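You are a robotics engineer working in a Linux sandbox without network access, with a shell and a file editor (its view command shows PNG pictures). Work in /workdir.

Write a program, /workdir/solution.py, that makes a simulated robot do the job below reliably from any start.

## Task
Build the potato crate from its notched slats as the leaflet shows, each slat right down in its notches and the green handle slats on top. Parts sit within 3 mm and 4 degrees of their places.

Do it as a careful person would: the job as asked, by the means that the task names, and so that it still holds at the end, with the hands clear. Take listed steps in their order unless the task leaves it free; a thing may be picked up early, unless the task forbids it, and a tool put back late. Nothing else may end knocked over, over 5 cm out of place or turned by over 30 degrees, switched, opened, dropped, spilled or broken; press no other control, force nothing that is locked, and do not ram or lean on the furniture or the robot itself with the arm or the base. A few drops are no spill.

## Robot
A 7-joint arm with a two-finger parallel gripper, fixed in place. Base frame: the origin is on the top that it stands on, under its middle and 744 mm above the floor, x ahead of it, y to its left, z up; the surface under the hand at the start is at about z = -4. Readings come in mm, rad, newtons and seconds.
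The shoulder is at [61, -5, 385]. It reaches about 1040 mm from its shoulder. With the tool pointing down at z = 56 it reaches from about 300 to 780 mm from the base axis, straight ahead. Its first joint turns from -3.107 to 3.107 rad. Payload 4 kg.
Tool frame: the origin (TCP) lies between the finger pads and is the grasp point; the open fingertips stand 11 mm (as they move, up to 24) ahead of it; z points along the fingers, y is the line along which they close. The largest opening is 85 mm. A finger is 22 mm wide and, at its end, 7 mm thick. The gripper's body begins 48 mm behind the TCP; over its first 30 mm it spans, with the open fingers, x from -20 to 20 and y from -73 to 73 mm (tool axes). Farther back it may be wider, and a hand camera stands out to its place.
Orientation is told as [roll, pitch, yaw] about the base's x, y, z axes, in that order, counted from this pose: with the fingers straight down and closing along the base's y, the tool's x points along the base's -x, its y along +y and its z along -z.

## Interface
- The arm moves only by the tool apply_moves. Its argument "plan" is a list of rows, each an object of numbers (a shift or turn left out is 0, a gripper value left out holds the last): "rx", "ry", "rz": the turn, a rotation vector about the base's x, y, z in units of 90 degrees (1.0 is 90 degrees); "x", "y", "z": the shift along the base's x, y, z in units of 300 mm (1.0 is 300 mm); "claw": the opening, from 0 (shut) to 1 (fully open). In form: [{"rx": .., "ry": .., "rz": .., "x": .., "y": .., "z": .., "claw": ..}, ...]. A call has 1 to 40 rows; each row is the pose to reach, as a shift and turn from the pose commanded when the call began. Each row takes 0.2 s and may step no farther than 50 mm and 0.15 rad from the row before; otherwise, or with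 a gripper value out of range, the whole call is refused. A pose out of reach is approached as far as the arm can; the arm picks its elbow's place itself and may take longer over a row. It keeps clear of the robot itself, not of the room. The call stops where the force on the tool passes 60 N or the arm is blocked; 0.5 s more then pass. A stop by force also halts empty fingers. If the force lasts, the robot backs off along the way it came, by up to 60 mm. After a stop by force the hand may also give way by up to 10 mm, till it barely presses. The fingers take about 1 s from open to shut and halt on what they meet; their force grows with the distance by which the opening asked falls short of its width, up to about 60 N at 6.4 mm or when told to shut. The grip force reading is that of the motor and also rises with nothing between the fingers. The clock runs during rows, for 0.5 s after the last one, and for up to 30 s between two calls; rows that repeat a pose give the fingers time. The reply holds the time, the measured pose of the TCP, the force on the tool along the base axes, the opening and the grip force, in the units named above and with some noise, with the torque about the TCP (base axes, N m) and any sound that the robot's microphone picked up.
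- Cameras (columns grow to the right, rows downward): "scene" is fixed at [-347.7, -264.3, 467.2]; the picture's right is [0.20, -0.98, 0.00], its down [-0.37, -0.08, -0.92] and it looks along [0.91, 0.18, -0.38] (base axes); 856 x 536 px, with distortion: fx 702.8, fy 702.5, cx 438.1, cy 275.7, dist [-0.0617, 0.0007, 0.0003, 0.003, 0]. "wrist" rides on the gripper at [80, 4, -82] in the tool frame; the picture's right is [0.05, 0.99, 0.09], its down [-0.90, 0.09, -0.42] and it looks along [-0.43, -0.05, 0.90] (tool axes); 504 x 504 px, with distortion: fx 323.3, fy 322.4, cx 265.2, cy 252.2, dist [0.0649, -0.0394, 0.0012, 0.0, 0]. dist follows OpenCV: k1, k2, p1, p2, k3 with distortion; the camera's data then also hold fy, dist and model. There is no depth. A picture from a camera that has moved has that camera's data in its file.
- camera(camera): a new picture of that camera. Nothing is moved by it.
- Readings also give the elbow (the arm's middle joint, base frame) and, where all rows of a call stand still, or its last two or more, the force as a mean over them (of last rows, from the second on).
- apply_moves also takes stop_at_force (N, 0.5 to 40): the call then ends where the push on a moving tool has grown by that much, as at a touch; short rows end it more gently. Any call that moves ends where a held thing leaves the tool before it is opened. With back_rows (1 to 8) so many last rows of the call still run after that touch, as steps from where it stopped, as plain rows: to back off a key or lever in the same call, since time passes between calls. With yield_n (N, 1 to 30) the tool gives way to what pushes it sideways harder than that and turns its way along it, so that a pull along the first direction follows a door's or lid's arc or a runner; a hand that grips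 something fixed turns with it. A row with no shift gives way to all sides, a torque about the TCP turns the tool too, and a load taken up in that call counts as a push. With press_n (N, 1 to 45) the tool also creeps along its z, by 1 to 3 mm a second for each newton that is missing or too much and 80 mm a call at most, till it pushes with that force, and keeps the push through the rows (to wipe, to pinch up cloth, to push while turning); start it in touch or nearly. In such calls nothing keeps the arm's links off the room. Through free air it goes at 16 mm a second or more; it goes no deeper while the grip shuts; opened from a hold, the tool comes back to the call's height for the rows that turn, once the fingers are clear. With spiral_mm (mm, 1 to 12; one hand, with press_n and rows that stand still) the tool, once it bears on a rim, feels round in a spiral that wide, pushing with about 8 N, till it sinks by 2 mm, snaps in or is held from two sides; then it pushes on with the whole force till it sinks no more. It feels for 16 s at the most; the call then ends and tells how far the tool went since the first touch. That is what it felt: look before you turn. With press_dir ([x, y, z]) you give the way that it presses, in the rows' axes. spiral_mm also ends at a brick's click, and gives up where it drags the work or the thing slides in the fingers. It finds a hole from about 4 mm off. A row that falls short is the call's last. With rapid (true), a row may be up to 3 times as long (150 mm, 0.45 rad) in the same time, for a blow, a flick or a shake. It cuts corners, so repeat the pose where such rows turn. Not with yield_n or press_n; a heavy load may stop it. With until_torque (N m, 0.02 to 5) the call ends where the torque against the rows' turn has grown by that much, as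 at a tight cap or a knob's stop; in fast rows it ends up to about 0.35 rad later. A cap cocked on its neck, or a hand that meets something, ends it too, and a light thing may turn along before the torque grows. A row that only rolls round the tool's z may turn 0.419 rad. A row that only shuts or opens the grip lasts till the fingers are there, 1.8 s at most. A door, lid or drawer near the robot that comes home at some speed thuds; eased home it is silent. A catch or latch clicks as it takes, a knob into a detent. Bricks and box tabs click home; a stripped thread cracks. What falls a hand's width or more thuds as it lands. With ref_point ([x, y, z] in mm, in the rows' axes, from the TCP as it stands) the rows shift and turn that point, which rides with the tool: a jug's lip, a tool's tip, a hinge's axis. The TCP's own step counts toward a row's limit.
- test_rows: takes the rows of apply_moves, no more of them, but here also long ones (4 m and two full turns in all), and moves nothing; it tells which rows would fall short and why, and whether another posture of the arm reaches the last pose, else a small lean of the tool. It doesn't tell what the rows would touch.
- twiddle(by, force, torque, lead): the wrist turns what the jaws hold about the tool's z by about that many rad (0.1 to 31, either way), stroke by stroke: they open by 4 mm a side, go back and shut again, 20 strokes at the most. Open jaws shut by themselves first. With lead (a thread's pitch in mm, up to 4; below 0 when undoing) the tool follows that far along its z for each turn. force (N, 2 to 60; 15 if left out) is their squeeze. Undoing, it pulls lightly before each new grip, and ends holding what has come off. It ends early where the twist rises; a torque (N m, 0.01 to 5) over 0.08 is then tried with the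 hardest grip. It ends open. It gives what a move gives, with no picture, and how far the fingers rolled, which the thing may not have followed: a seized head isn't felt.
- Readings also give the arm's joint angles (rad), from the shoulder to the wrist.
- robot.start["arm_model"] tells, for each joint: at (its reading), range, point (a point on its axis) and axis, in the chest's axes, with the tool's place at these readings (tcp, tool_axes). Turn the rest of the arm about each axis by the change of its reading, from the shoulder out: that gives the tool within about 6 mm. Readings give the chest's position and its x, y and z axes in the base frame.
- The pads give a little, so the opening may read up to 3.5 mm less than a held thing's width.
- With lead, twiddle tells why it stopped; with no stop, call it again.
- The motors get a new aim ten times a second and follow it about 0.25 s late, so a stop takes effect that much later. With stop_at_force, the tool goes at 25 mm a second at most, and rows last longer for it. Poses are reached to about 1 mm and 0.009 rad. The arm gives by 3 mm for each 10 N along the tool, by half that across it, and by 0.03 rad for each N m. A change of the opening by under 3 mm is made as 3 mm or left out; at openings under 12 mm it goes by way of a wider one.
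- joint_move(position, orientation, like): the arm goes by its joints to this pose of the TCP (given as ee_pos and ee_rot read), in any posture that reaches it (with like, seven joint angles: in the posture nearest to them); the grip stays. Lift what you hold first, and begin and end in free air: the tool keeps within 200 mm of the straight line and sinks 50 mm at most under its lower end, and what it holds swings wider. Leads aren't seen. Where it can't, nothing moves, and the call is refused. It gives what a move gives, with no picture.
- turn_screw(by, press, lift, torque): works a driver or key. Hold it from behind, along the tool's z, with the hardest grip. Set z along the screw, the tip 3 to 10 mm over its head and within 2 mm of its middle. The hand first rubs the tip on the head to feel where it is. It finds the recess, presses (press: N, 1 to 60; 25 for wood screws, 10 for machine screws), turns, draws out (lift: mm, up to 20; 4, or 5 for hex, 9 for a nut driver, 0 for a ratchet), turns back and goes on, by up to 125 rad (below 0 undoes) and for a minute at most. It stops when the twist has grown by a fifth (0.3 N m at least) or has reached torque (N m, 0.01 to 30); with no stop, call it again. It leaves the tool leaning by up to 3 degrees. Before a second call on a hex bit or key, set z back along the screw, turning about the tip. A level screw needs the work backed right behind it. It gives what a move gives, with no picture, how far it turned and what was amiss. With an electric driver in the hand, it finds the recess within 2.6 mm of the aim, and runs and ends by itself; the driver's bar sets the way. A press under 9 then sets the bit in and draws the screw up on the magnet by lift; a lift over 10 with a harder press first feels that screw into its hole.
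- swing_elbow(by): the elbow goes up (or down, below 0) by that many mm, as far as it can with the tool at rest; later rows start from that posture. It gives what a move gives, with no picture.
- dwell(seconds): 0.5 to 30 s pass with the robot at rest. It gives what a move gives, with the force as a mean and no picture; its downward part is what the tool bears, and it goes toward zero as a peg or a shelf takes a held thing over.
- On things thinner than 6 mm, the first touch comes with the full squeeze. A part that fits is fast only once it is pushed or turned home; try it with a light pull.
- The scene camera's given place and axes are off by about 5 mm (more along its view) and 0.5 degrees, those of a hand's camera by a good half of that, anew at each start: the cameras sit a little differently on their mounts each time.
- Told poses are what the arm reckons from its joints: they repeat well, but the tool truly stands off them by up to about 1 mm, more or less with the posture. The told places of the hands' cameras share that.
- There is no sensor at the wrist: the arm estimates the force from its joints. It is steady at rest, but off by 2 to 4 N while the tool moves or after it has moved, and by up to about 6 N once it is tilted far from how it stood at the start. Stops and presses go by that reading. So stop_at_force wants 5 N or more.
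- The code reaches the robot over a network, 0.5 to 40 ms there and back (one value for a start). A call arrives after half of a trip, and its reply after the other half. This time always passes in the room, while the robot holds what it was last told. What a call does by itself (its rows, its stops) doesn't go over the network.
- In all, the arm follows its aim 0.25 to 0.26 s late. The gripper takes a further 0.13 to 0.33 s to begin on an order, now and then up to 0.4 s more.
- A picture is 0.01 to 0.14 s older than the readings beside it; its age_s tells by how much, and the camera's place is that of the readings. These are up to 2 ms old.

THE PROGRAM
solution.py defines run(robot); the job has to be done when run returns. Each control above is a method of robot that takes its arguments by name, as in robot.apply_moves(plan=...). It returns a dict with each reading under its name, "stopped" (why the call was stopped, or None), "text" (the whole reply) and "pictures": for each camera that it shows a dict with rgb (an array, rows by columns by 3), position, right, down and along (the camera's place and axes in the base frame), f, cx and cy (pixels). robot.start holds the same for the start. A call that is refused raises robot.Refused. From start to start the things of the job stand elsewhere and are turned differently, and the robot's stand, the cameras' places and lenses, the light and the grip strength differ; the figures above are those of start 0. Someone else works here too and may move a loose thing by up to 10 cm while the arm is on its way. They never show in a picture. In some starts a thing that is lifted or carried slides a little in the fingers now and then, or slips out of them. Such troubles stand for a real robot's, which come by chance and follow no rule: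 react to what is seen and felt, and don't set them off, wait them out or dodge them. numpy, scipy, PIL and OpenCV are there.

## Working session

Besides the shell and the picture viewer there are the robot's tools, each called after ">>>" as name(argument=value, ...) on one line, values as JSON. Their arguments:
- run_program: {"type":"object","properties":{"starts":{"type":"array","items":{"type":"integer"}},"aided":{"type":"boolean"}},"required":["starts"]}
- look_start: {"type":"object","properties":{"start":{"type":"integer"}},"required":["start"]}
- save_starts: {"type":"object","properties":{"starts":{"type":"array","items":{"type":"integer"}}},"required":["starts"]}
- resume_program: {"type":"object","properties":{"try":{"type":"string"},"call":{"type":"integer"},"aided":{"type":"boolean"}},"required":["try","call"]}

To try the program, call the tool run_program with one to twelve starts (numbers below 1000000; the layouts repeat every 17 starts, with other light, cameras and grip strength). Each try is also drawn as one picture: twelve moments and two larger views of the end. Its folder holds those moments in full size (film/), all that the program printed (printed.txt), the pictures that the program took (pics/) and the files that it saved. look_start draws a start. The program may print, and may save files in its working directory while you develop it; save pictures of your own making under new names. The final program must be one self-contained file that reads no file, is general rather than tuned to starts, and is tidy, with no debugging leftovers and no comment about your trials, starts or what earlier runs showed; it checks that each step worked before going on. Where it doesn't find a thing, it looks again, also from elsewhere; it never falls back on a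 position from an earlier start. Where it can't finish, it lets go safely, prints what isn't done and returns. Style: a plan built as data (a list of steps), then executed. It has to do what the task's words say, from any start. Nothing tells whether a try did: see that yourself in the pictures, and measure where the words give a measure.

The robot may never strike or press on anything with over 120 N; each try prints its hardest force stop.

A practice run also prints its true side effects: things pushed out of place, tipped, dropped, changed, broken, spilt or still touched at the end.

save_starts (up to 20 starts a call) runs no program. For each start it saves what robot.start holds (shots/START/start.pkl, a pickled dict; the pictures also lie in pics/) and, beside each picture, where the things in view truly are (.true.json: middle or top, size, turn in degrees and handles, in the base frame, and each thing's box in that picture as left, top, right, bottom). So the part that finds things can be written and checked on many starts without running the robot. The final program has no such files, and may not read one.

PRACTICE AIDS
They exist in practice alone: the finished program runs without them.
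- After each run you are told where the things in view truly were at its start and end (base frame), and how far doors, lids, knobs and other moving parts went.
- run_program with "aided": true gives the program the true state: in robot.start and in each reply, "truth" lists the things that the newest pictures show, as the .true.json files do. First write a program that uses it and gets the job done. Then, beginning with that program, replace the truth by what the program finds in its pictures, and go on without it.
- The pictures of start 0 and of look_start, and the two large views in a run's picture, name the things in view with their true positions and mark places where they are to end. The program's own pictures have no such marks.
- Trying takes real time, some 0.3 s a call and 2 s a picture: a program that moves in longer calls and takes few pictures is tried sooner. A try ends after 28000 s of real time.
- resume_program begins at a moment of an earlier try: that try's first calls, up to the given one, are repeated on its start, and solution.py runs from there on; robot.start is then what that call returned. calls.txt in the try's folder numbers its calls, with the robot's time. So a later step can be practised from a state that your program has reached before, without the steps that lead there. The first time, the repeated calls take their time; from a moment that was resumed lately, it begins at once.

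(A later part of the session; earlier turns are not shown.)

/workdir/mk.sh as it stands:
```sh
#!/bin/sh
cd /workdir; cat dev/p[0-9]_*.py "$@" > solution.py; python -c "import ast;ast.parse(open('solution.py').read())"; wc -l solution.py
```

```bash
cd /workdir && cat dev/p4_arm.py dev/p5_plan.py
```

```text
# ---------------------------------------------------------------- the arm

SHOULDER = np.array([60.0, 0.0, 385.0])
UPPER_ARM, FOREARM, HAND_LENGTH = 421.0, 314.0, 310.0
NEAREST, FARTHEST = 262.0, 718.0        # the wrist's distance from the shoulder
DOWNWARD = np.diag([1.0, -1.0, -1.0])   # fingers down, camera ahead
HOME = Pose(np.array([480.0, 0.0, 400.0]), DOWNWARD)
HOME_POSTURE = [0.0, 0.25, 0.0, 1.55, 0.0, 1.35, 0.0]
OPEN = 85.0
APPROACH = 55.0                         # how far from a slat the straight approach begins
STAND = Block(Pose(np.array([10.0, 60.0, 130.0]), np.eye(3)), np.array([114.0, 192.0, 64.0]))


def split(R):
    """A tool orientation as its lean from straight down and the heading of its camera."""
    axis = np.cross(R[:, 2], UP)
    lean = unit(axis) * np.arctan2(norm(axis), -R[2, 2])
    return lean, bearing(turn(-lean) @ R[:, 0])


def upright(tool):
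    return tool.turned(-split(tool.R)[0])


def leans_far(tool):
    return norm(split(tool.R)[0]) > 0.85


def wrist(tool):
    return tool.p - HAND_LENGTH * tool.R[:, 2] - SHOULDER


def twist(tool):
    return wrap(split(tool.R)[1] - bearing(wrist(tool)))


def reachable(tool):
    way = wrist(tool)
    span, outward = norm(way), norm(way[:2])
    if not (NEAREST < span < FARTHEST and outward > 150 and abs(bearing(way)) < 1.9):
        return False
    slope = np.arctan2(way[2], outward) - np.arccos((span ** 2 + FOREARM ** 2 - UPPER_ARM ** 2) / (2 * span * FOREARM))
    forearm = compass(bearing(way)) * np.cos(slope) + UP * np.sin(slope)
    return forearm @ tool.R[:, 2] > np.cos(1.9) and abs(twist(tool)) < 2.4


def pulled_into_reach(tool):
    """The pose, shifted level as far as the arm's reach demands."""
    way = wrist(tool)
    limits = np.sqrt(np.maximum(np.array([NEAREST + 1, FARTHEST - 1]) ** 2 - way[2] ** 2, 160 ** 2))
    return tool.shifted(unit(way * FLAT) * (np.clip(norm(way[:2]), *limits) - norm(way[:2])))


def between(start, end, pace=25.0):
    """Poses from start to end, at most pace apart, that turn the wrist the way it can."""
    (lean, heading), (last_lean, _) = split(start.R), split(end.R)
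    swing = twist(end) - twist(start) + wrap(bearing(wrist(end)) - bearing(wrist(start)))
    count = int(max(norm(end.p - start.p) / pace, (abs(swing) + norm(last_lean - lean)) / 0.13)) + 1
    return [Pose(start.p + share * (end.p - start.p),
                 turn(lean + share * (last_lean - lean)) @ turn((heading + share * swing) * UP) @ DOWNWARD)
            for share in np.linspace(0, 1, count + 1)]


def through(corners, pace):
    """The poses that lead on from the first of these through all the others."""
    return [pose for a, b in zip(corners, corners[1:]) for pose in between(a, b, pace)[1:]]


@lru_cache(None)
def hand_balls(gap):
    """The hand with its camera and wrist as balls (x, y, z, radius) in the tool frame."""
    balls = [(x, y, z, 0) for width, outline in hand_outline(gap) for x in (-width, -width / 3, width / 3, width)
             for a, b in zip(outline, np.roll(outline, 1, 0)) for y, z in [a, *spread(a, b, 11)]]
    balls += [(0, 0, z, 47) for z in range(-125, -280, -30)] + [(0, 0, -HAND_LENGTH, 60)]
    balls += [(86, 0, -96, 29), (55, 0, -125, 25), (60, 25, -162, 28), (60, -25, -162, 28), (-50, 0, -105, 29)]
    return np.array(balls, float)


def balls_at(pose, balls):
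    return np.column_stack([pose.out(balls[:, :3]), balls[:, 3]])


def as_balls(points):
    return np.column_stack([points, np.zeros(len(points))])


class Arm:
    """Moves the robot through poses and takes pictures with its hand camera."""

    def __init__(self, robot):
        self.robot, self.readings = robot, robot.start
        self.mount = Mount(self.pose.inverse() @ camera_pose(robot.start["pictures"]["wrist"]))

    @property
    def pose(self):
        R = Rotation.from_euler("xyz", self.readings["ee_rot"]).as_matrix() @ np.diag([-1.0, 1.0, -1.0])
        return Pose(np.array(self.readings["ee_pos"], float), R)

    @property
    def gap(self):
        return float(np.clip(self.readings["finger_gap"], 0, OPEN))

    @property
    def contorted(self):
        _, _, upper_arm, _, forearm, _, hand = np.abs(self.readings["joint angles"])
        return upper_arm > 1.4 or forearm > (2.7 if leans_far(self.pose) else 1.6) or hand > 2.85

    def follow(self, poses, **options):
        """Runs through the poses and tells whether it got to their end without a stop."""
        for at in range(0, len(poses), 22):
            changes = [pose_change(pose, self.pose) / np.repeat([300, np.pi / 2], 3) for pose in poses[at:at + 22]]
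            rows = [dict(zip(("x", "y", "z", "rx", "ry", "rz"), change.tolist())) for change in changes]
            self.readings = self.robot.apply_moves(plan=rows, **options)
            miss = pose_change(poses[at:at + 22][-1], self.pose)
            if self.readings["stopped"] or norm(miss[:3]) > 6 or norm(miss[3:]) > 0.04:
                return False
        return True

    def go(self, pose, pace=25.0, **options):
        return self.follow(through([self.pose, pose], pace), **options)

    def set_gap(self, gap):
        if abs(gap - self.gap) > 2:
            self.readings = self.robot.apply_moves(plan=[{"claw": min(gap / OPEN, 1.0)}])

    def go_home(self):
        above = Pose(self.pose.p * FLAT + HOME.p * UP, self.pose.R)
        if not self.go(pulled_into_reach(above), pace=40):
            self.go(pulled_into_reach(upright(above)), pace=40)
        self.readings = self.robot.joint_move(position=HOME.p.tolist(), orientation=[0, 0, np.pi], like=HOME_POSTURE)

    def draw_back(self):
        self.go(pulled_into_reach(self.pose.shifted(-APPROACH * self.pose.R[:, 2])), pace=15)

    def look(self):
        return View(self.robot.camera(camera="wrist")["pictures"]["wrist"], self.gap, self.mount)

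    def aimed(self, eye, target, heading):
        """The tool's pose that puts the camera at eye, with the target in view above the fingers."""
        along = unit(target - eye)
        right = unit(np.cross(along, compass(heading)))
        axes = np.column_stack([right, np.cross(along, right), along]) @ turn(-0.22 * X)
        return Pose(eye, axes) @ self.mount.told.inverse()


# ---------------------------------------------------------------- planning moves

HOVER = 46.0        # how far above its goal a slat is measured in the hand
SAG = 20.0          # room left under a carried slat, which may slide in the fingers
HALF_TURNS = [np.diag(d) for d in ((1.0, 1, 1), (-1.0, -1, 1), (1.0, -1, -1), (-1.0, 1, -1))]


class Obstacles:
    """The table, fixed things and parts that the hand has to keep clear of."""

    def __init__(self, table, bodies):
        self.table, self.bodies = table, list(bodies)

    def without(self, *bodies):
        return Obstacles(self.table, [body for body in self.bodies if body not in bodies])

    def plus(self, body):
        return Obstacles(self.table, self.bodies + [body])

    def allow(self, balls, margin):
        points, need = balls[:, :3], balls[:, 3] + margin
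        return ((points[:, 2] - self.table > need).all()
                and all((body.distance(points) > need).all() for body in self.bodies))

    def allow_hand(self, tool, gap, margin=3.0):
        return reachable(tool) and self.allow(balls_at(tool, hand_balls(round(gap))), margin)

    def allow_approach(self, tool, gap):
        """Whether the open hand can come down to this pose, the last stretch along its fingers, and leave so."""
        poses = [tool.shifted(-back * tool.R[:, 2]) for back in np.linspace(0, APPROACH, 4)]
        return (all(self.allow_hand(pose, gap) for pose in poses)
                and all(self.allow_hand(pulled_into_reach(poses[-1].shifted(rise * UP)), gap) for rise in (25, 55, 90)))

    def route(self, start, end, balls, sag=0.0):
        """Poses from start to end that climb over whatever the balls, which ride with the tool, would meet."""
        stations = [upright(pose) for pose in (start, end) if leans_far(pose)]
        poses, heights = [start] + through([start, *stations, end], 25), []
        for pose in poses:
            raised = (pulled_into_reach(pose.shifted(rise * UP)) for rise in range(0, 420, 8))
            clear = next((pose for pose in raised if self.allow(balls_at(pose.shifted(-sag * UP), balls), 11)), None)
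            if clear is None:
                raise Surprise("no free way for the hand")
            heights.append(clear.p[2])
        heights = np.max([heights, heights[:1] + heights[:-1], heights[1:] + heights[-1:]], axis=0)
        heights = np.minimum(np.maximum.accumulate(heights), np.maximum.accumulate(heights[::-1])[::-1])
        raised = [pulled_into_reach(Pose(pose.p * FLAT + z * UP, pose.R)) for pose, z in zip(poses, heights)]
        return through([start, *raised, end], 42)

    def allow_shifts(self, slat, shifts):
        """Whether the slat can go through these shifts without pressing into what it lies near."""
        skin = slat.skin()
        limits = [(body, min(body.distance(skin).min(), 3) - 2) for body in self.bodies]
        steps = np.concatenate([spread(a, b, 10) for a, b in zip([np.zeros(3)] + shifts, shifts)])
        return all(body.distance(skin + step).min() > max(limit, -6) for step in steps for body, limit in limits)


@dataclass(eq=False)
class Grip:
    """A way to hold a slat: by its faces or by its long edges."""
    by_faces: bool
    frame: np.ndarray   # in the slat's axes: toward the camera, along the closing line, toward the hand
    lean: float         # the hand's turn about the slat's length; the pads turn the slat along as they shut
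    pitch: float        # the hand's turn about the closing line
    tcp: np.ndarray     # in the leaning frame
    width: float
    opening: float
    cost: float

    @cached_property
    def holding(self):
        """The tool's pose on the slat once the fingers are shut."""
        return Pose(self.frame @ self.tcp, self.frame @ turn(self.pitch * Y) @ DOWNWARD)

    @cached_property
    def reaching(self):
        """The tool's pose on the slat before the fingers shut."""
        return Pose(3 * self.frame[:, 2], turn(self.lean * self.frame[:, 0])) @ self.holding.shifted(-3 * self.frame[:, 2])

    @property
    def square(self):
        return self.by_faces and abs(self.pitch) < 0.3 and abs(self.tcp[0]) < 50


def grips(slat):
    """The ways to take the slat as it lies, the handiest first."""
    length, thick, tall = slat.half
    usual = {"long": 20, "short": 0, "handle": 12}[slat.kind]   # puts a notch or an end under the camera
    offsets = [usual + step for step in (0, -20, 22, -45, 45, -70, 70, -95, 95, -125) if abs(usual + step) < length - 8]
    pitches = (0, 0.25, -0.25, 0.5, -0.5, 0.75, -0.75, 1.0, -1.0)
    found = []
    for by_faces, half_turn in itertools.product((True, False), HALF_TURNS):
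        frame = half_turn if by_faces else half_turn @ turn(np.pi / 2 * X)
        ahead, across, back = (slat.pose.R @ frame).T
        width, depth, bites = (thick, tall, (34.5, 22)) if by_faces else (tall, thick, (2 * thick - 3.6, 7))
        leans = np.arange(-7, 8) * 0.07 if by_faces else (0, 0.13, -0.13)
        awkward = 0.5 * abs(wrap(bearing(ahead) - bearing(slat.pose.p)))
        for lean, pitch in itertools.product(leans, pitches):
            steepness = (back[2] * np.cos(lean) - across[2] * np.sin(lean)) * np.cos(pitch) + ahead[2] * np.sin(pitch)
            if steepness < 0.15:
                continue
            tips = fingertip_reach(2 * width) * np.cos(pitch) + 11 * abs(np.sin(pitch)) + 14 * abs(np.sin(lean))
            span = width * np.cos(lean) + (depth - 3) * abs(np.sin(lean))
            for offset, bite, play in itertools.product(offsets, bites, (8, 3.6)):
                cost = (awkward + 6 * abs(lean) + 3 * abs(pitch) + 3 * (1 - steepness) + abs(offset - usual) / 25
                        + 1.5 * (bite < bites[0]) + (play < 8))
                found.append(Grip(by_faces, frame, lean, pitch, np.array([offset, 0, depth - bite + tips]),
                                  2 * width, 2 * (span + play), cost))
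    return sorted(found, key=lambda grip: grip.cost)


def way_out(slat, grip, obstacles):
    """Shifts of the hand after which the gripped slat can rise freely, or None."""
    tool = slat.pose @ grip.reaching
    gripped = replace(slat, pose=tool @ grip.holding.inverse())
    if not obstacles.allow(as_balls(gripped.skin()), -4):
        return None
    sideways = [[6 * UP, 6 * UP + far * compass(angle)] for far in (25, 60) for angle in np.arange(8) * np.pi / 4]
    for shifts in [[20 * UP], [-45 * tool.R[:, 2]]] + sideways:
        if (all(obstacles.allow_hand(tool.shifted(shift), grip.width, 2) for shift in shifts)
                and obstacles.allow_shifts(gripped, shifts + [shifts[-1] + 130 * UP])):
            return shifts
    return None


def alike_poses(kind, poses):
    """The poses in which a slat of this kind fills the same places."""
    half_turns = HALF_TURNS[:2] if kind == "handle" else HALF_TURNS
    return [Pose(pose.p, pose.R @ half_turn) for pose in poses for half_turn in half_turns]


def handiest_goal(start, holding, width, goals, obstacles):
    """The goal that a slat which is held so is brought to most easily from the tool's start; or None."""
    ends = [(goal, goal @ holding) for goal in goals if goal.R[2] @ holding.R[:, 2] < -0.15]
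    ends = [(abs(norm(goal.p[:2]) - 540) / 40 + abs(twist(end)) + 0.5 * abs(twist(end) - twist(start)), goal, end)
            for goal, end in ends if reachable(end) and reachable(end.shifted(HOVER * UP))]
    return next((goal for _, goal, end in sorted(ends, key=first)[:12] if obstacles.allow_approach(end, width + 10)), None)


@dataclass(eq=False)
class Move:
    slat: Part
    grip: Grip
    way_out: list
    goal: Pose


def plan_move(slat, goals, obstacles, suits):
    """The handiest way to bring the slat to one of the goals with a grip that suits; or None."""
    obstacles, goals = obstacles.without(slat), alike_poses(slat.kind, goals)
    ups = np.array([goal.R[2] for goal in goals]).reshape(-1, 3)
    for grip in grips(slat):
        if (ups @ grip.holding.R[:, 2] < -0.15).any() and suits(grip):
            start = slat.pose @ grip.reaching
            goal = (obstacles.plus(slat).allow_approach(start, grip.opening)
                    and handiest_goal(start, grip.holding, grip.width, goals, obstacles))
            shifts = goal and way_out(slat, grip, obstacles)
            if shifts:
                return Move(slat, grip, shifts, goal)
    return None


@dataclass(eq=False)
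class Drag:
    slat: Part
    tool: Pose
    shift: np.ndarray


def plan_drag(slat, board, obstacles, suits):
    """A way to draw the slat into the open with the shut fingertips pressed on it; or None."""
    obstacles = obstacles.without(slat)
    beside = obstacles.without(board).bodies

    def room(shift):
        return np.min([np.minimum(body.distance(slat.core() + shift), 110) for body in beside], axis=0).mean()

    shifts = [far * compass(angle) for far in (25, 50, 80) for angle in np.arange(16) * np.pi / 8]
    shifts = [shift for shift in shifts if room(shift) > room(0) + 4 and obstacles.allow_shifts(slat, [shift])]
    axis = 1 + np.abs(slat.pose.R[2, 1:]).argmax()
    top = np.sign(slat.pose.R[2, axis]) * slat.half[axis] * np.eye(3)[axis]
    leans = [np.zeros(3)] + [lean * compass(angle) for lean in (0.3, 0.6) for angle in np.arange(8) * np.pi / 4]
    headings = bearing(slat.pose.p) + np.array(sorted(np.arange(-5, 6) * np.pi / 8, key=abs))
    for offset, lean, heading in itertools.product((0, 25, -25, 55, -55, 80, -80), leans, headings):
        R = turn(lean) @ turn(heading * UP) @ DOWNWARD
        tips = slat.pose.out(top + offset * X) + (np.abs(R[2, :2]) @ [11, 7]) * UP
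        tool = Pose(tips - fingertip_reach(0) * R[:, 2], R)
        if suits(tool) and obstacles.allow_approach(tool, 0):
            for shift in sorted(shifts, key=room, reverse=True):
                if all(obstacles.allow_approach(tool.shifted(share * shift), 0) for share in (1, 0.66, 0.33)):
                    return Drag(slat, tool, shift)
    return None


def fixtures(board):
    """The board, the robot's stand, the leaflet that leans behind the board, and where walls may be."""
    length, width, _ = board.half
    leaflet = board.pose @ Pose((width + 6) * Y, turn(-0.36 * X)) @ Pose(np.array([0, 60.0, 140]), np.eye(3))
    walls = [Block(board.pose @ Pose(middle, np.eye(3)), np.array([900.0, 900, 900]))
             for middle in ((width + 1070) * Y, (length + 1120) * X, -(length + 1120) * X)]
    return [board, STAND, Block(leaflet, np.array([290.0, 60, 145]))] + walls


def spare_places(slat, board, obstacles, stance):
    """Poses on the free table in front of the board for a slat that is to stand or lie there."""
    orientations, height = {
        "on edge": ([np.eye(3)], slat.half[2]),
        "on end": ([turn(k * np.pi / 4 * UP) @ turn(end * np.pi / 2 * Y) for k in range(8) for end in (1, -1)],
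                   slat.half[0]),
        "flat": ([turn(side * np.pi / 2 * X) for side in (1, -1)], slat.half[1]),
    }[stance]
    spots = [np.array([x, -board.half[1] - 85, height - board.half[2]]) for x in range(-360, 361, 60)]
    others = obstacles.without(slat, board).bodies
    places = [board.pose @ Pose(spot, R) for spot in spots for R in orientations]
    return [place for place in places
            if all(body.distance(replace(slat, pose=place).skin()).min() > 40 for body in others)]
```

```bash
cd /workdir && cat dev/p6_job.py; cat dev/tail.py dev/drops.py
```

```text
# ---------------------------------------------------------------- the job

WORK_MIDDLE = np.array([540.0, 20.0, 30.0])
OVERVIEWS = [[((-60, -150, 490), -1.3), ((100, -90, 450), -0.4), ((80, 130, 450), 0.5), ((-100, 150, 490), 1.4)],
             [((20, 260, 400), 0.9), ((170, 40, 400), 0.0), ((40, -240, 400), -0.9), ((-20, 0, 520), 0.0)]]
ALL_ROUND = [(90, 0, 350), (-10, 120, 350), (-40, 0, 380), (-10, -120, 350)]
SQUARE_ROLLS = (0, np.pi / 2)
SLANTED_ROLLS = [k * np.pi / 12 for k in range(12) if k % 6]
SEATED = 3.5    # a slat's notches are this near their places, or else a whole notch depth off
TOUCH = 10.0    # N


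def on_edge(slat):
    return abs(slat.pose.R[2, 2]) > 0.99


def resting(part):
    """How far a part at rest may be off along and about its own axes."""
    if part.kind == "crate":
        return SLIDING
    vertical = np.abs(part.pose.R[2]) > 0.95
    return np.concatenate([np.where(vertical, 1.0, 10.0), np.where(vertical, 0.1, 0.02)])


class Job:
    """What is known of the room, and the actions that build the crate."""

    def __init__(self, robot):
        self.arm = Arm(robot)
        self.crate, self.board, self.loose = None, None, []
        self.load = None        # the move whose slat is in the hand
        self.holding = None     # the tool's pose on that slat
        self.tried = []         # the tool's poses at the slats since one was last seated

    @property
    def parts(self):
        return [self.crate] + self.loose

    @property
    def scene(self):
        """What may hide a part: the others, and the board's rim."""
        return self.parts + [Block(self.board.pose.shifted(-3 * UP), self.board.half - 3 * FLAT)]

    @property
    def steps_left(self):
        return [step for step in PLAN if not self.crate or step not in self.crate.steps]

    @property
    def missing(self):
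        return list((Counter(map(first, self.steps_left)) - Counter(slat.kind for slat in self.loose)).elements())

    @property
    def obstacles(self):
        if not self.board:
            return Obstacles(WORK_MIDDLE[2], [STAND])
        return Obstacles(self.board.pose.p[2] - self.board.half[2], self.parts + fixtures(self.board))

    def all_but(self, part):
        return [other for other in self.scene if other is not part]

    def seat(self, step):
        return self.crate.pose @ seat_pose(*step, self.crate.scale)

    # ------------------------------------------------------------ looking

    def travel(self, pose, shifts=()):
        """Brings the hand and its load to the pose, beginning with these shifts; by way of home if the joints jam."""
        arm, balls = self.arm, hand_balls(round(self.arm.gap))
        if self.load:
            balls = np.concatenate([balls, as_balls(replace(self.load.slat, pose=self.holding.inverse()).skin())])
        for from_home in (arm.contorted and not shifts, True):
            if from_home:
                arm.go_home()
            corners = [arm.pose] + [arm.pose.shifted(shift) for shift in shifts if not from_home]
            route = self.obstacles.route(corners[-1], pose, balls, SAG if self.load else 0)
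            arrived = arm.follow(through(corners, 15) + route)
            self.check_load()
            if arrived and (from_home or not arm.contorted):
                return
            if arm.readings["stopped"]:
                break
        raise Surprise("the hand was held up on its way")

    def look(self, target, offset, heading=None):
        """A picture of the target from about that far off it, or from the nearest place that the hand can get to."""
        obstacles = self.obstacles
        for shift in sorted(itertools.product(range(-300, 301, 30), range(-300, 301, 30), range(0, 121, 40)), key=norm):
            eye = target + offset + shift
            pose = self.arm.aimed(eye, target, bearing(eye - SHOULDER) if heading is None else heading)
            if norm(wrist(pose)) > NEAREST + 50 and obstacles.allow_hand(pose, OPEN, 30):
                self.travel(pose)
                self.arm.set_gap(OPEN)
                return self.arm.look()
        raise Surprise("no place to look from")

    def survey(self):
        """Finds the crate's bottom, the board and the slats, and calibrates the camera on them."""
        mount, views = self.arm.mount, []
        for overview in OVERVIEWS:
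            views += [self.look(WORK_MIDDLE, offset, heading) for offset, heading in overview]
            self.crate = find_crate(views, mount)
            if self.crate:
                break
        else:
            raise GiveUp("the crate's bottom was not found")
        crate = self.crate
        self.loose, self.board = [], find_board(crate, [crate], views)
        along, across, _ = self.board.pose.R.T
        for k, distance in enumerate((-390, -290, -190, -60, 60, 190, 290, 390)):
            views.append(self.look(self.board.pose.p + distance * along + 45 * UP, 55 * (-1) ** k * across + 310 * UP))
        views += [self.look(crate.pose.p + 40 * UP, turn(bearing(crate.pose.p) * UP) @ [40, 100 * side, 240],
                            bearing(crate.pose.p) + 1.4 * side) for side in (1, -1)]
        fit([crate], [LEVEL], views, radii=(10, 8, 6, 4, 3, 2, 1.5), sizing=True, mount=mount)
        if not (Evidence(crate, views).clear and Evidence(crate, views[-2:]).sound):
            raise Surprise("the pictures of the crate's bottom disagree")
        mount.grey, self.board = board_tint(crate, views), find_board(crate, [crate], views)
        self.find_missing(views, lambda points: np.abs(points[..., 2] - crate.pose.p[2] - 25) < 45,
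                          [(SQUARE_ROLLS, effort) for effort in (40, 60, 60, 250)])
        fit(self.parts, [LEVEL] + [ANY_WAY] * len(self.loose), views, radii=(3, 2, 1.5), sizing=True, mount=mount)
        self.board = find_board(crate, self.parts, views)

    def find_missing(self, views, within, passes):
        for rolls, effort in passes:
            if self.missing:
                self.loose += find_slats(self.missing, views, self.scene, self.crate.scale, within, rolls, effort)

    def refit(self, part, views, doubt=None):
        """A copy of the part fitted to the views, and what they say of it."""
        fitted, others = replace(part), self.all_but(part)
        fit([fitted], [resting(part) if doubt is None else doubt], views, others)
        return fitted, Evidence(fitted, views, others)

    def review(self, views, *subjects):
        """Measures the subjects anew and follows what else has shifted. Returns the parts that aren't there."""
        gone = []
        for part in self.parts:
            before = Evidence(part, views, self.scene)
            if part in subjects or (before.telling and not before.sound):
                fitted, evidence = self.refit(part, views)
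                if evidence.sound and (part in subjects or evidence.edges > before.edges + 0.15):
                    part.pose = fitted.pose
                elif evidence.refuted or part in subjects:
                    gone.append(part)
        return gone

    def expect(self, views, *subjects):
        gone = self.review(views, *subjects)
        if gone:
            raise Surprise(f"a part ({gone[0].kind}) is not where it was", gone[0])

    def search(self, near):
        """Looks round, first near that place, till the crate and all slats are accounted for."""
        length, width, _ = self.board.half
        places = [self.board.pose.out(np.array([x, y, 30.0])) for x, y in
                  [(0, 0), (-250, 0), (250, 0), (-length - 60, 0), (length + 60, 0),
                   (-170, -width - 90), (170, -width - 90), (-300, width + 50), (300, width + 50)]]
        views = []
        for place in [near * FLAT + places[0] * UP] + sorted(places, key=lambda place: norm(place - near)):
            fresh = [self.look(place, turn(bearing(place) * UP) @ offset) for offset in ALL_ROUND]
            views = views[-8:] + fresh
            if self.crate in self.review(fresh):
                self.find_crate_again()
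            self.check_top_slats(fresh)
            gone = self.review(fresh)
            self.loose = [slat for slat in self.loose if slat not in gone]
            self.find_missing(views, lambda points: (norm(points - place) < 380) & (points[..., 2] > place[2] - 45),
                              [(SQUARE_ROLLS, 60), (SLANTED_ROLLS, 40)])
            self.count_seated()
            if not self.missing:
                return

    def find_crate_again(self):
        views = [self.look(self.crate.pose.p + 30 * UP, offset, heading) for offset, heading in OVERVIEWS[0]]
        reach = range(-120, 121, 5)
        guess = search_near(self.crate, (reach, reach, [0]), np.outer(np.arange(-0.6, 0.61, 0.05), UP), views, ())
        fit([guess], [SLIDING], views, radii=(10, 8, 6, 4, 3, 2))
        if not Evidence(guess, views).plausible:
            raise GiveUp("the crate is no longer as it was built")
        self.crate.pose = guess.pose

    def check_top_slats(self, views):
        """Takes a step back if its slat is not in the crate's top layer any more."""
        for step in [step for step in self.crate.steps if step[1] == self.crate.steps[-1][1]]:
            rest = replace(self.crate, steps=tuple(other for other in self.crate.steps if other != step))
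            if Evidence(Part(step[0], self.seat(step), rest.scale), views, [rest] + self.loose).refuted:
                self.crate.steps = rest.steps

    def count_seated(self):
        """Counts loose slats that are right down in the next notches as built."""
        for step, slat in itertools.product(self.steps_left, list(self.loose)):
            if slat.kind == step[0] and step[1] == self.steps_left[0][1] and misplacement(slat, self.seat(step)) < SEATED:
                self.loose.remove(slat)
                self.crate.steps, self.tried = self.crate.steps + (step,), []
                if not self.steps_left:
                    return

    # ------------------------------------------------------------ handling

    def examine(self, slat):
        """Measures a slat from above, and from all round unless it clearly stands on its edge. Returns the views."""
        heading = min((bearing(side * slat.pose.R[:, 0]) for side in (1, -1)),
                      key=lambda angle: abs(wrap(angle - bearing(slat.pose.p - SHOULDER))))
        views = [self.look(slat.pose.p, 310 * UP, heading)] if on_edge(slat) else []
        if not views or not self.refit(slat, views)[1].clear:
            views += [self.look(slat.pose.p, turn(bearing(slat.pose.p) * UP) @ offset)
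                      for offset in ((20, 150, 250), (130, 0, 260), (20, -150, 250))]
        self.expect(views, slat)
        return views

    def pick(self, move, views):
        slat, grip = move.slat, move.grip
        tool = slat.pose @ grip.reaching
        self.tried.append(tool)
        self.arm.set_gap(grip.opening)
        self.travel(tool.shifted(-APPROACH * tool.R[:, 2]))
        close_up = self.arm.look()
        fitted, _ = self.refit(slat, views + [close_up])
        if misplacement(fitted, slat.pose) > 5 or Evidence(fitted, [close_up], self.all_but(slat)).doubtful:
            raise Surprise("the slat has moved", slat)
        slat.pose = fitted.pose
        tool = slat.pose @ grip.reaching
        self.arm.follow(between(tool.shifted(-APPROACH * tool.R[:, 2]), tool, 10), stop_at_force=TOUCH)
        if norm(self.arm.pose.p - tool.p) > 4:
            raise Surprise("the fingers met something", slat)
        self.arm.set_gap(0)
        if abs(self.arm.gap + 1 - grip.width) > 4:
            self.arm.set_gap(grip.opening)
            raise Surprise("the fingers did not shut on the slat", slat)
        self.loose.remove(slat)
        self.load, self.holding = move, grip.holding

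    def check_load(self):
        if self.load and self.arm.gap < self.load.grip.width - 6:
            self.load = None
            raise Surprise("the slat slipped out of the fingers")

    def carry(self, goal, shifts):
        self.travel((goal @ self.holding).shifted(HOVER * UP), shifts)

    def measure_load(self):
        """Measures how the slat sits in the fingers, and the crate if that is in the picture too."""
        view, tool = self.arm.look(), self.arm.pose
        slat = find_in_hand(replace(self.load.slat, pose=tool @ self.holding.inverse()), tool, view)
        self.holding = slat.pose.inverse() @ tool
        crate = replace(self.crate)
        fit([crate], [(0.6, 0.6, 0.3, 1e-4, 1e-4, 0.003)], [view], [slat] + self.loose, radii=(4, 3, 2, 1.5, 1))
        evidence = Evidence(crate, [view], [slat] + self.loose)
        if evidence.edges > 0.55 and norm(crate.pose.p - tool.p) < 300:
            self.crate.pose = crate.pose
        return evidence

    def lower(self, goal, pace, ease):
        """Lowers the held slat till it bears, then eases off. Returns whether it has got down to the goal."""
        target = goal @ self.holding
        if self.arm.go(target.shifted(28 * UP)):
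            self.arm.go(target.shifted(-4 * UP), pace, stop_at_force=TOUCH)
        touch = self.arm.pose.p[2]
        self.arm.go(Pose(target.p * FLAT + (touch + ease) * UP, target.R))
        self.check_load()
        if touch - target.p[2] > SEATED:
            self.measure_load()
        return touch - (goal @ self.holding).p[2] < SEATED + 1

    def release(self):
        slat, width = self.load.slat, self.load.grip.width
        slat.pose = self.arm.pose @ self.holding.inverse()
        self.loose.append(slat)
        self.load = None
        self.arm.set_gap(width + 11)
        self.arm.draw_back()
        return slat

    def put_in(self, move, views):
        """Seats a slat in the notches of the plan's next step and checks it there."""
        step = self.steps_left[0]
        self.pick(move, views)
        half_turn = self.seat(step).inverse() @ move.goal
        self.carry(move.goal, move.way_out)
        for along, across in ((0, 0), (0, 0), (3, 0), (-3, 0), (0, 2.5), (0, -2.5)):
            if self.measure_load().doubtful:
                raise Surprise("the crate has moved", self.crate)
            if self.lower(self.seat(step) @ half_turn.shifted([along, across, 0]), pace=4, ease=0.5):
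                break
            self.arm.go(self.arm.pose.shifted(25 * UP))
        else:
            raise Surprise("the slat does not go into its notches", self.crate)
        slat = self.release()
        views = [self.look(slat.pose.p, side * slat.pose.R[:, 1] + 40 * unit(slat.pose.p * FLAT) + 260 * UP)
                 for side in (90, -90)]
        slat.pose = self.refit(slat, views, ANY_WAY)[0].pose
        self.expect(views, self.crate, slat)
        self.count_seated()

    def put_down(self, goal, shifts=()):
        self.carry(goal, shifts)
        self.measure_load()
        self.lower(goal, pace=2.5, ease=2)
        self.release()

    def put_aside(self, move, views):
        self.pick(move, views)
        self.put_down(move.goal, move.way_out)

    def drag(self, drag, _):
        slat, tool = drag.slat, drag.tool
        self.tried.append(tool)
        self.arm.set_gap(0)
        self.travel(tool.shifted(-APPROACH * tool.R[:, 2]))
        self.arm.go(tool.shifted(5 * tool.R[:, 2]), pace=4, stop_at_force=6)
        self.arm.go(self.arm.pose.shifted(drag.shift), pace=5, press_n=TOUCH, press_dir=(-UP).tolist())
        self.arm.draw_back()
        self.loose.remove(slat)
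        self.search(slat.pose.p + drag.shift)

    def free_hand(self):
        """Puts down what the hand holds, on the free table if it can, and draws the hand back."""
        with suppress(Surprise):
            if self.load:
                self.arm.go_home()
                self.check_load()
                goals = (handiest_goal(HOME, self.holding, self.load.grip.width,
                                       alike_poses(self.load.slat.kind, places), self.obstacles)
                         for places in self.spare_places(self.load.slat))
                self.put_down(next(filter(None, goals), self.load.slat.pose))
        if self.load:
            self.arm.go(self.arm.pose.shifted(-HOME.p * UP), pace=5, stop_at_force=TOUCH)
            self.release()
        self.arm.draw_back()
        self.arm.go_home()

    # ------------------------------------------------------------ deciding

    def untried(self, tool):
        """Whether the hand has not gone to this pose in vain twice already."""
        changes = [pose_change(tool, other) for other in self.tried]
        return sum(norm(change[:3]) < 15 and norm(change[3:]) < 0.2 for change in changes) < 2

    def spare_places(self, slat):
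        return (spare_places(slat, self.board, self.obstacles, stance) for stance in ("on edge", "on end", "flat"))

    def plan_in(self, slat):
        step = self.steps_left[0]
        column = np.concatenate([replace(slat, pose=self.seat(step).shifted(rise * UP)).skin() for rise in (0, 40, 80)])
        if slat.kind != step[0] or any(other.distance(column).min() < 2 for other in self.loose if other is not slat):
            return None
        return plan_move(slat, [self.seat(step)], self.obstacles,
                         lambda grip: grip.square and self.untried(slat.pose @ grip.reaching))

    def plan_aside(self, slat):
        moves = (plan_move(slat, places, self.obstacles, lambda grip: self.untried(slat.pose @ grip.reaching))
                 for places in self.spare_places(slat))
        return next(filter(None, moves), None)

    def plan_drag(self, slat):
        return plan_drag(slat, self.board, self.obstacles, self.untried)

    def in_the_way(self, slat):
        """Whether the slat lies on the crate, or so near that the growing walls would shut it in."""
        distance = box_distance(self.crate.pose.into(slat.skin()) / self.crate.scale, crate_shape(tuple(PLAN)).bounds).min()
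        if distance < 3 or not on_edge(slat):
            return distance < 80
        step = next(step for step in self.steps_left if step[0] == slat.kind)
        grown = replace(self.crate, steps=tuple(PLAN[:PLAN.index(step)]))
        return (distance < 40 and step != self.steps_left[0]
                and not plan_move(slat, [self.seat(step)], Obstacles(self.obstacles.table, [grown]),
                                  lambda grip: grip.square and grip.cost < 2.7))

    def advance(self):
        """Does the next thing that brings the plan's next step nearer."""
        kind = self.steps_left[0][0]
        slats = sorted(self.loose, key=lambda slat: norm((slat.pose.p - self.crate.pose.p) * FLAT))
        for wanted in (list(filter(self.in_the_way, slats)), [slat for slat in slats if slat.kind == kind]):
            beside = [slat for slat in slats
                      if slat not in wanted and any(slat.distance(other.skin()).min() < 45 for other in wanted)]
            for plan, act, candidates in ((self.plan_in, self.put_in, wanted),
                                          (self.plan_aside, self.put_aside, wanted + beside),
                                          (self.plan_drag, self.drag, wanted + beside)):
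                for slat in filter(plan, candidates):
                    views = self.examine(slat)
                    action = plan(slat)
                    if action:
                        return act(action, views)
        raise Surprise(f"the fingers cannot get at a {kind} slat")

    def build(self):
        self.arm.go_home()
        surveyed, doubt = False, None
        for _ in range(6 * len(PLAN)):
            try:
                if not surveyed:
                    self.survey()
                    surveyed, doubt = True, self.crate.pose.p if self.missing else None
                elif doubt is not None or not self.steps_left:
                    self.search(self.crate.pose.p if doubt is None else doubt)
                    doubt = None
                    if not self.steps_left:
                        return
                else:
                    self.advance()
            except Surprise as surprise:
                print(f"Looking again: {surprise}.")
                doubt = (surprise.part or self.arm).pose.p
                self.free_hand()
                self.loose = [slat for slat in self.loose if slat is not surprise.part]
        raise GiveUp("too many attempts have failed")


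def run(robot):
    job = Job(robot)
    try:
        job.build()
        print("The crate is built.")
    except (GiveUp, robot.Refused) as reason:
        left = ", ".join(f"{kind} slat of layer {layer}" for kind, layer, _ in job.steps_left)
        print(f"Stopped: {reason}. Not done: {left or 'the last check'}.")
    with suppress(robot.Refused):
        job.free_hand()


# ---- development logging
import pickle, time, traceback, builtins
np.set_printoptions(suppress=True, precision=2, linewidth=200)
_T0 = time.process_time()
def LOG(*a):
    with open('log.txt', 'a') as f: builtins.print('%5.0f' % (time.process_time() - _T0), *a, file=f)
def print(*a):
    LOG('PRINT', *a); builtins.print(*a)
Evidence.__repr__ = lambda s: f"<n{s.seen} e{s.edges:.2f} x{s.ends:.2f} c{s.miscoloured:.2f}>"
Part.__repr__ = lambda s: f"{s.kind}{s.pose.p.round(1)} yaw{np.degrees(bearing(s.pose.R[:, 0])):.1f} up{s.pose.R[2].round(2)}"
Grip.__repr__ = lambda g: 'faces%d lean%.2f pitch%.2f tcp%s open%.0f cost%.1f' % (g.by_faces, g.lean, g.pitch, g.tcp.round(0), g.opening, g.cost)
Pose.__repr__ = lambda s: f"P{s.p.round(1)}"
View.__repr__ = lambda s: f"v{getattr(s, 'n', '')}"
class Spy:
    def __init__(s, robot):
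        s.r = robot; s.Refused = robot.Refused; s.start = dict(robot.start); s.log = []; s.n = 0; s.job = None
        if 'ee_pos' not in s.start or 'wrist' not in s.start.get('pictures', {}):
            s.start.update(robot.dwell(seconds=.5)); s.start['pictures'] = robot.camera(camera='wrist')['pictures']
        s.d = s.start
    def camera(s, **k):
        d = s.r.camera(**k); s.n += 1; j = s.job
        state = dict(parts=[(p.kind, p.pose.p, p.pose.R, p.scale, p.steps) for p in j.parts] if j.crate else [], corr=(j.arm.mount.correction.p, j.arm.mount.correction.R), grey=j.arm.mount.grey,
                     board=j.board and (j.board.pose.p, j.board.pose.R, j.board.half), load=j.load and (j.load.slat.kind, j.holding.p, j.holding.R))
        s.log.append((state, {**{a: b for a, b in s.d.items() if a != 'pictures'}, 'truth': d.get('truth')}, d['pictures']['wrist'])); LOG('    #%d picture v%d' % (s.n, len(s.log) - 1)); s.truth = d.get('truth')
        return d
    def __getattr__(s, name):
        def call(**k):
            d = getattr(s.r, name)(**k); s.n += 1
            if 'ee_pos' in d:
                s.d = d
                LOG('    #%d' % s.n, name[:5], len(k.get('plan', [])), d['ee_pos'], 'F', np.round(d['ft_force']), 'gap', d['finger_gap'], 'q', np.round(d['joint angles'], 1), 't', d['time_s'], d['stopped'] or '', d.get('heard', ''))
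            return d
        return call
def _trace(cls, name, show=lambda self, r: r):
    f = getattr(cls, name)
    def g(self, *a, **k):
        LOG('>', name, *a)
        r = f(self, *a, **k)
        out = show(self, r)
        if out is not None: LOG('<', name, out)
        return r
    setattr(cls, name, g)
for _n in ('pick', 'lower', 'release', 'put_in', 'put_down', 'examine', 'review', 'find_crate_again', 'drag', 'free_hand'):
    if hasattr(Job, _n): _trace(Job, _n)
_trace(Job, 'survey', lambda j, r: (j.crate.scale, j.arm.mount.correction.p, j.board.half, len(j.loose), j.parts))
_trace(Job, 'search', lambda j, r: (j.missing, len(j.crate.steps), j.parts))
_trace(Job, 'count_seated', lambda j, r: (len(j.crate.steps)))
_trace(Job, 'measure_load', lambda j, r: (j.holding.p, np.degrees(pose_change(j.holding, j.load.grip.holding)[3:]).round(1), 'nominal', j.load.grip.holding.p, r, j.crate))
_refit = Job.refit
def _r(self, part, *a):
    r = _refit(self, part, *a); LOG('  refit', part.kind, pose_change(r[0].pose, part.pose)[:3].round(1), r); return r
Job.refit = _r
_cs = Job.count_seated
def _c(self):
    if self.steps_left and self.loose: LOG('  MISPLACED %.1f' % min(misplacement(s, self.seat(self.steps_left[0])) for s in self.loose))
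    return _cs(self)
Job.count_seated = _c
_look = Arm.look
def _l(self):
    v = _look(self); v.n = len(self.robot.log) - 1; return v
Arm.look = _l
_init = Job.__init__
def _i(self, robot):
    _init(self, robot); robot.job = self
Job.__init__ = _i
_run = run
def run(robot):
    spy = Spy(robot)
    try: _run(spy)
    except Exception:
        LOG(traceback.format_exc()); raise
    finally: pickle.dump((spy.start, spy.log), open('log.pkl', 'wb'))


# ---- development only: lets go of carried slats at random, to practise the recovery
_follow = Arm.follow
_rng = [None]
def _f(self, poses, **o):
    j = self.robot.job
    if _rng[0] is None: _rng[0] = np.random.default_rng(int(abs(self.robot.start['pictures']['wrist']['cx']) * 1000))
    if j.load and getattr(j, '_carrying', False) and _rng[0].random() < 0.33:
        j._carrying = False
        k = int(_rng[0].integers(0, len(poses))); at = max(0, k - 8)
        if at: _follow(self, poses[:at])
        rows = [dict(zip(("x", "y", "z", "rx", "ry", "rz"), (pose_change(p, self.pose) / np.repeat([300, np.pi / 2], 3)).tolist())) for p in poses[at:k + 4]]
        rows[k - at]['claw'] = min(1, (self.gap + 14) / 85)
        LOG('FORCED DROP', j.load.slat.kind, k, len(poses))
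        self.robot.apply_moves(plan=rows); self.robot.apply_moves(plan=[{'z': .1}]); self.readings = self.robot.apply_moves(plan=[{'claw': 0}])
        return False
    j._carrying = False
    return _follow(self, poses, **o)
Arm.follow = _f
_carry = Job.carry
def _cr(self, *a):
    self._carrying = True
    return _carry(self, *a)
Job.carry = _cr
def print(*a):
    LOG('PRINT', *a)
    if not a[0].startswith('Look'): builtins.print(*a)
```

```bash
cd /workdir && ./mk.sh && cp solution.py dev/baseline1.py && cat dev/ev.sh dev/chk.py dev/ed.py dev/h.py dev/show.py; ls dev runs | head -120
```

```text
1572 solution.py
#!/bin/sh
# one line of events a run
for d in $(ls -d /workdir/runs/$1_start* | sort -t t -k3 -n); do printf "%s: " $(basename $d); grep -E "FORCED|> (put_down|drag|put_in|find_crate)|PRINT|Error" $d/log.txt | sed -E 's/^ *[0-9]+ //; s/FORCED DROP (.).*/D\1/; s/> put_down P\[ *[-0-9.]+ +[-0-9.]+ +([0-9]+).*/aside\1/; s/> drag.*/DRAG/; s/> put_in.*/i/; s/PRINT Looking again: the slat slipped.*/s/; s/PRINT Looking again: (.*)\./[\1]/; s/PRINT //' | uniq -c | sed -E 's/^ *1 //; s/^ *([0-9]+) /\1x/' | tr '\n' ' ' | cut -c1-900; echo; done
import pickle,sys,glob,numpy as np
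np.set_printoptions(suppress=True,precision=1,linewidth=200)
for d in sorted(glob.glob('/workdir/runs/%s_start*'%sys.argv[1]),key=lambda d:int(d.split('start')[1])):
    try: st,log=pickle.load(open(d+'/log.pkl','rb'))
    except Exception as e: print(d,e); continue
    T=max((r['truth'] or [] for _,r,_ in log[-4:]),key=len)
    b=[t for t in T if t['name']=='slatted bottom']
    if not b: print(d,'no truth'); continue
    b=b[0]; s=b['size'][0]/262; c=np.array(b['centre'])
    b0=[t for t in st['truth'] if t['name']=='slatted bottom'][0]
    L={}
    for t in T:
        if t['name'].endswith('slat'):
            z=(t['centre'][2]-c[2])/s-(6 if 'handle' in t['name'] else 0)
            L.setdefault(round(z/28),[]).append(np.array(t['centre'])-c-[0,0,s*(28*round(z/28)+(6 if 'handle' in t['name'] else 0))])
    print(d[14:],'moved',(c-b0['centre'])[:2],' '.join(f"L{k}x{len(v)}{np.mean(v,0)[:2]}" for k,v in sorted(L.items())),'maxdz %.1f'%max(abs(x[2]) for v in L.values() for x in v))
def sub(f,a,b):
    import glob
    f=glob.glob('/workdir/dev/%s*.py'%f)[0]
    s=open(f).read(); assert s.count(a)==1,(f,a,s.count(a)); open(f,'w').write(s.replace(a,b))
import pickle,glob,sys,time,os
for _f in sorted(glob.glob('/workdir/dev/p[0-9]_*.py')): exec(compile(open(_f).read(),_f,'exec'))
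np.set_printoptions(suppress=True,precision=2,linewidth=170)
R0=np.diag([-1.,1,-1])
RUNS={int(d.split('start')[1]):d for d in glob.glob('/workdir/runs/00[67]_start*')}
def tool_of(d): return Pose(np.array(d['ee_pos']),Rotation.from_euler('xyz',d['ee_rot']).as_matrix()@R0)
def load(s,n=None):
    st,log=pickle.load(open(RUNS.get(s,s)+'/log.pkl','rb'))
    mount=Mount(tool_of(st).inverse()@camera_pose(st['pictures']['wrist']))
    V=[]
    for tag,d,p in log[:n]:
        v=View(p,d['finger_gap'],mount); v.tag=tag; v.d=d; V.append(v)
    return st,mount,V
def true_parts(T):
    out=[];b=[t for t in T if t['name'] in('slatted bottom','long slat')]
    sc=b[0]['size'][0]/262
    for t in T:
        k=t['name'].split()[0]; R=turn(UP*np.radians(t['yaw']))@turn(X*np.radians(t['tilt']))
        if k=='slatted': out.insert(0,Part('crate',Pose(np.array(t['centre'])-UP*22*sc,R),sc))
        elif k in LENGTH: out.append(Part(k,Pose(np.array(t['centre'],float),R),sc))
    return out
def rgb_of(v,g=.7): return (255*np.clip(v.colour@np.linalg.inv(COLOUR_MIX).T/255,0,1)**g).astype(np.uint8)[...,::-1].copy()
def draw(v,parts,z=2,others=None):
    im=cv2.resize(rgb_of(v),None,fx=z,fy=z,interpolation=cv2.INTER_CUBIC)
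    for p in parts:
        m=v.match(p,parts if others is None else others,1.5)
        if m is None: continue
        for q,o,c in zip(v.project(m.local),m.offset,m.clear):
            cv2.circle(im,tuple((((q+.5)*z-.5)*16).astype(int)),20,(255,255,0) if abs(o)<1.2 and c>.3 else (0,0,255),-1,cv2.LINE_AA,4)
    return im
def grid(ims,cols,f='/tmp/m.png'):
    ims=list(ims)
    while len(ims)%cols: ims.append(ims[0]*0)
    cv2.imwrite(f,np.vstack([np.hstack(ims[i:i+cols]) for i in range(0,len(ims),cols)]))
def cal(s,mount):
    P,p,R=pickle.load(open(f'/tmp/cal{s}.pkl','rb')); mount.correction=Pose(p,R)
    return [Part(k,Pose(a,b),c) for k,a,b,c in P]

Evidence.__repr__=lambda self:f"<n{self.seen} e{self.edges:.2f} x{self.ends:.2f} c{self.miscoloured:.2f} s{self.score:.0f}>"
def loadrun(d,idx=None):
    st,log=pickle.load(open('/workdir/runs/'+d+'/log.pkl','rb'))
    mount=Mount(tool_of(st).inverse()@camera_pose(st['pictures']['wrist']))
    mount.correction=Pose(*log[-1][0]['corr']); mount.grey=log[-1][0]['grey']
    V={}
    for k,(state,r,p) in enumerate(log):
        if idx is None or k in idx:
            v=View(p,r['finger_gap'],mount); v.d=r; v.state=state; v.parts=[Part(k_,Pose(a,b),c,e) for k_,a,b,c,e in state['parts']]; v.tool=tool_of(r); V[k]=v
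            v.held=[Part(state['load'][0],v.tool@Pose(*state['load'][1:]).inverse(),v.parts[0].scale)] if state['load'] else []
    return V
exec(open('/workdir/dev/h.py').read())
ims=[]
for a in sys.argv[1:]:
    d,ks=a.split(':'); V=loadrun(d,[int(k) for k in ks.split(',')])
    for k,v in V.items():
        im=cv2.resize(draw(v,v.parts+v.held,1.3),(620,620)); cv2.putText(im,f'{d} v{k}',(5,610),0,.6,(0,255,255),2); ims.append(im)
grid(ims,min(3,len(ims)))
dev:
aided1.py
aided2.py
baseline1.py
chk.py
drops.py
ed.py
ev.sh
h.py
mlib.py
p1_shapes.py
p2_view.py
p3_find.py
p4_arm.py
p5_plan.py
p6_job.py
plate.py
show.py
t1.py
t10.py
t11.py
t12.py
t2.py
t3.py
t4.py
t5.py
t6.py
t7.py
t8.py
t9.py
tail.py

runs:
002_start2
004_start2
005_start2
005_start8
006_start2
006_start8
007_start0
007_start1
007_start10
007_start11
007_start12
007_start13
007_start3
007_start4
007_start5
007_start6
007_start7
007_start9
008_start0
008_start1
009_start1
010_start2
010_start3
010_start4
010_start5
010_start6
010_start7
011_start1
012_start10
012_start11
012_start12
012_start13
012_start14
012_start15
012_start16
012_start17
012_start8
012_start9
013_start18
013_start19
013_start20
013_start21
013_start22
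013_start34
014_start34
015_start34
016_start20
```

>>> run_program(starts=[100,101,102])

```text
start 100: the program ran to its end; ended at 393 s after 247 calls; force stops 0; side effects: none; picture: runs/017_start100/film.png
truly, at the start (base frame, mm): slatted bottom middle [553.0, -17.0, 23.0], turned -147.0 degrees; short slat middle [815.0, 153.0, 23.0], turned -57.0 degrees; short slat middle [778.0, 129.0, 23.0], turned -57.0 degrees; long slat middle [192.0, -167.0, 23.0], turned 122.0 degrees; long slat middle [309.0, -140.0, 23.0], turned -57.0 degrees; short slat middle [740.0, 104.0, 23.0], turned -57.0 degrees; short slat middle [703.0, 80.0, 23.0], turned -57.0 degrees; long slat middle [346.0, -116.0, 23.0], turned -57.0 degrees; long slat middle [384.0, -92.0, 23.0], turned -57.0 degrees; handle slat middle [852.0, 177.0, 29.0], turned -57.0 degrees; handle slat middle [480.0, 96.0, 29.0], turned -147.0 degrees; crate parts board middle [538.0, 8.0, -4.0], turned -147.0 degrees
truly, at the end (base frame, mm): slatted bottom middle [554.0, -16.0, 23.0], turned -147.0 degrees; short slat middle [642.0, 40.0, 105.0], turned -57.0 degrees; short slat middle [467.0, -72.0, 105.0], turned -57.0 degrees; long slat middle [517.0, 44.0, 132.0], turned -147.0 degrees; long slat middle [593.0, -75.0, 132.0], turned 33.0 degrees; short slat middle [642.0, 40.0, 51.0], turned -57.0 degrees; short slat middle [466.0, -73.0, 51.0], turned -57.0 degrees; long slat middle [517.0, 43.0, 78.0], turned 33.0 degrees; long slat middle [592.0, -76.0, 78.0], turned 33.0 degrees; handle slat middle [643.0, 41.0, 166.0], turned -58.0 degrees; handle slat middle [468.0, -72.0, 166.0], turned 123.0 degrees; crate parts board middle [538.0, 8.0, -4.0], turned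 -147.0 degrees; leaflet middle [663.0, -232.0, 123.0], turned -147.0 degrees
The crate is built.

start 101: the program ran to its end; ended at 549 s after 323 calls; force stops 0; side effects: none; picture: runs/017_start101/film.png
truly, at the start (base frame, mm): slatted bottom middle [578.0, 17.0, 33.0], turned -34.0 degrees; short slat middle [325.0, 188.0, 33.0], turned 56.0 degrees; short slat middle [361.0, 164.0, 33.0], turned 56.0 degrees; long slat middle [821.0, -270.0, 33.0], turned -124.0 degrees; long slat middle [818.0, -160.0, 33.0], turned -131.0 degrees; short slat middle [397.0, 139.0, 33.0], turned 56.0 degrees; short slat middle [433.0, 115.0, 33.0], turned 56.0 degrees; long slat middle [748.0, -130.0, 33.0], turned 56.0 degrees; long slat middle [677.0, -161.0, 33.0], turned 59.0 degrees; handle slat middle [289.0, 212.0, 40.0], turned 56.0 degrees; handle slat middle [505.0, -91.0, 40.0], turned -34.0 degrees; leaflet middle [718.0, 213.0, 132.0], turned -34.0 degrees; crate parts board middle [563.0, -6.0, 5.0], turned -34.0 degrees
truly, at the end (base frame, mm): slatted bottom middle [580.0, 17.0, 33.0], turned -34.0 degrees; short slat middle [672.0, -45.0, 121.0], turned 56.0 degrees; short slat middle [672.0, -45.0, 62.0], turned 56.0 degrees; long slat middle [538.0, -46.0, 150.0], turned -34.0 degrees; long slat middle [621.0, 79.0, 150.0], turned 146.0 degrees; short slat middle [487.0, 79.0, 62.0], turned 56.0 degrees; short slat middle [487.0, 79.0, 121.0], turned 56.0 degrees; long slat middle [538.0, -46.0, 92.0], turned -34.0 degrees; long slat middle [621.0, 79.0, 92.0], turned -34.0 degrees; handle slat middle [487.0, 79.0, 185.0], turned 56.0 degrees; handle slat middle [672.0, -45.0, 185.0], turned 56.0 degrees;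 crate parts board middle [563.0, -6.0, 5.0], turned -34.0 degrees; leaflet middle [718.0, 213.0, 132.0], turned -34.0 degrees
Looking again: the slat slipped out of the fingers.
Looking again: the slat slipped out of the fingers.
The crate is built.

start 102: the program ran to its end; ended at 580 s after 338 calls; force stops 0; side effects: crate slat51 is still touched; picture: runs/017_start102/film.png
truly, at the start (base frame, mm): slatted bottom middle [535.0, 64.0, 30.0], turned -129.0 degrees; short slat middle [783.0, 271.0, 30.0], turned -48.0 degrees; short slat middle [751.0, 242.0, 30.0], turned -48.0 degrees; long slat middle [206.0, -194.0, 3.0], turned 131.0 degrees; long slat middle [324.0, -135.0, 30.0], turned 146.0 degrees; short slat middle [700.0, 242.0, 30.0], turned 127.0 degrees; short slat middle [686.0, 184.0, 30.0], turned -48.0 degrees; long slat middle [370.0, -59.0, 30.0], turned -48.0 degrees; long slat middle [402.0, -30.0, 30.0], turned -48.0 degrees; handle slat middle [816.0, 300.0, 36.0], turned -48.0 degrees; handle slat middle [463.0, 171.0, 36.0], turned -138.0 degrees; leaflet middle [708.0, -127.0, 128.0], turned -138.0 degrees; crate parts board middle [536.0, 90.0, 1.0], turned -138.0 degrees
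truly, at the end (base frame, mm): slatted bottom middle [537.0, 66.0, 30.0], turned -129.0 degrees; short slat middle [606.0, 151.0, 116.0], turned -39.0 degrees; short slat middle [468.0, -21.0, 116.0], turned -39.0 degrees; long slat middle [479.0, 112.0, 145.0], turned -129.0 degrees; long slat middle [595.0, 18.0, 145.0], turned -129.0 degrees; short slat middle [606.0, 152.0, 59.0], turned 141.0 degrees; short slat middle [468.0, -21.0, 59.0], turned -39.0 degrees; long slat middle [479.0, 112.0, 87.0], turned 51.0 degrees; long slat middle [595.0, 19.0, 87.0], turned 51.0 degrees; handle slat middle [468.0, -21.0, 180.0], turned -39.0 degrees; handle slat middle [462.0, 351.0, 378.0], turned 42.0 degrees
Looking again: the slat slipped out of the fingers.
Looking again: the slat slipped out of the fingers.
Stopped: it found no way there; nothing moved. Not done: handle slat of layer 5.
```

```bash
cd /workdir && ls runs/017_start102; tail -22 runs/017_start102/calls.txt | cut -c1-400
```

```text
calls.txt
film
film.png
pics
printed.txt
solution.py
315 539.7 s apply_moves
316 541.0 s apply_moves
317 543.6 s apply_moves
318 545.3 s apply_moves
319 545.3 s camera
320 547.9 s apply_moves
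321 547.9 s camera
322 552.5 s apply_moves
323 552.5 s camera
324 555.1 s apply_moves
325 555.1 s camera
326 557.6 s apply_moves
327 557.7 s camera
328 559.3 s apply_moves
329 564.2 s apply_moves
330 565.2 s apply_moves
331 565.2 s camera
332 568.2 s apply_moves
333 569.9 s apply_moves
334 575.4 s apply_moves
335 579.0 s apply_moves
336 579.8 s apply_moves
```

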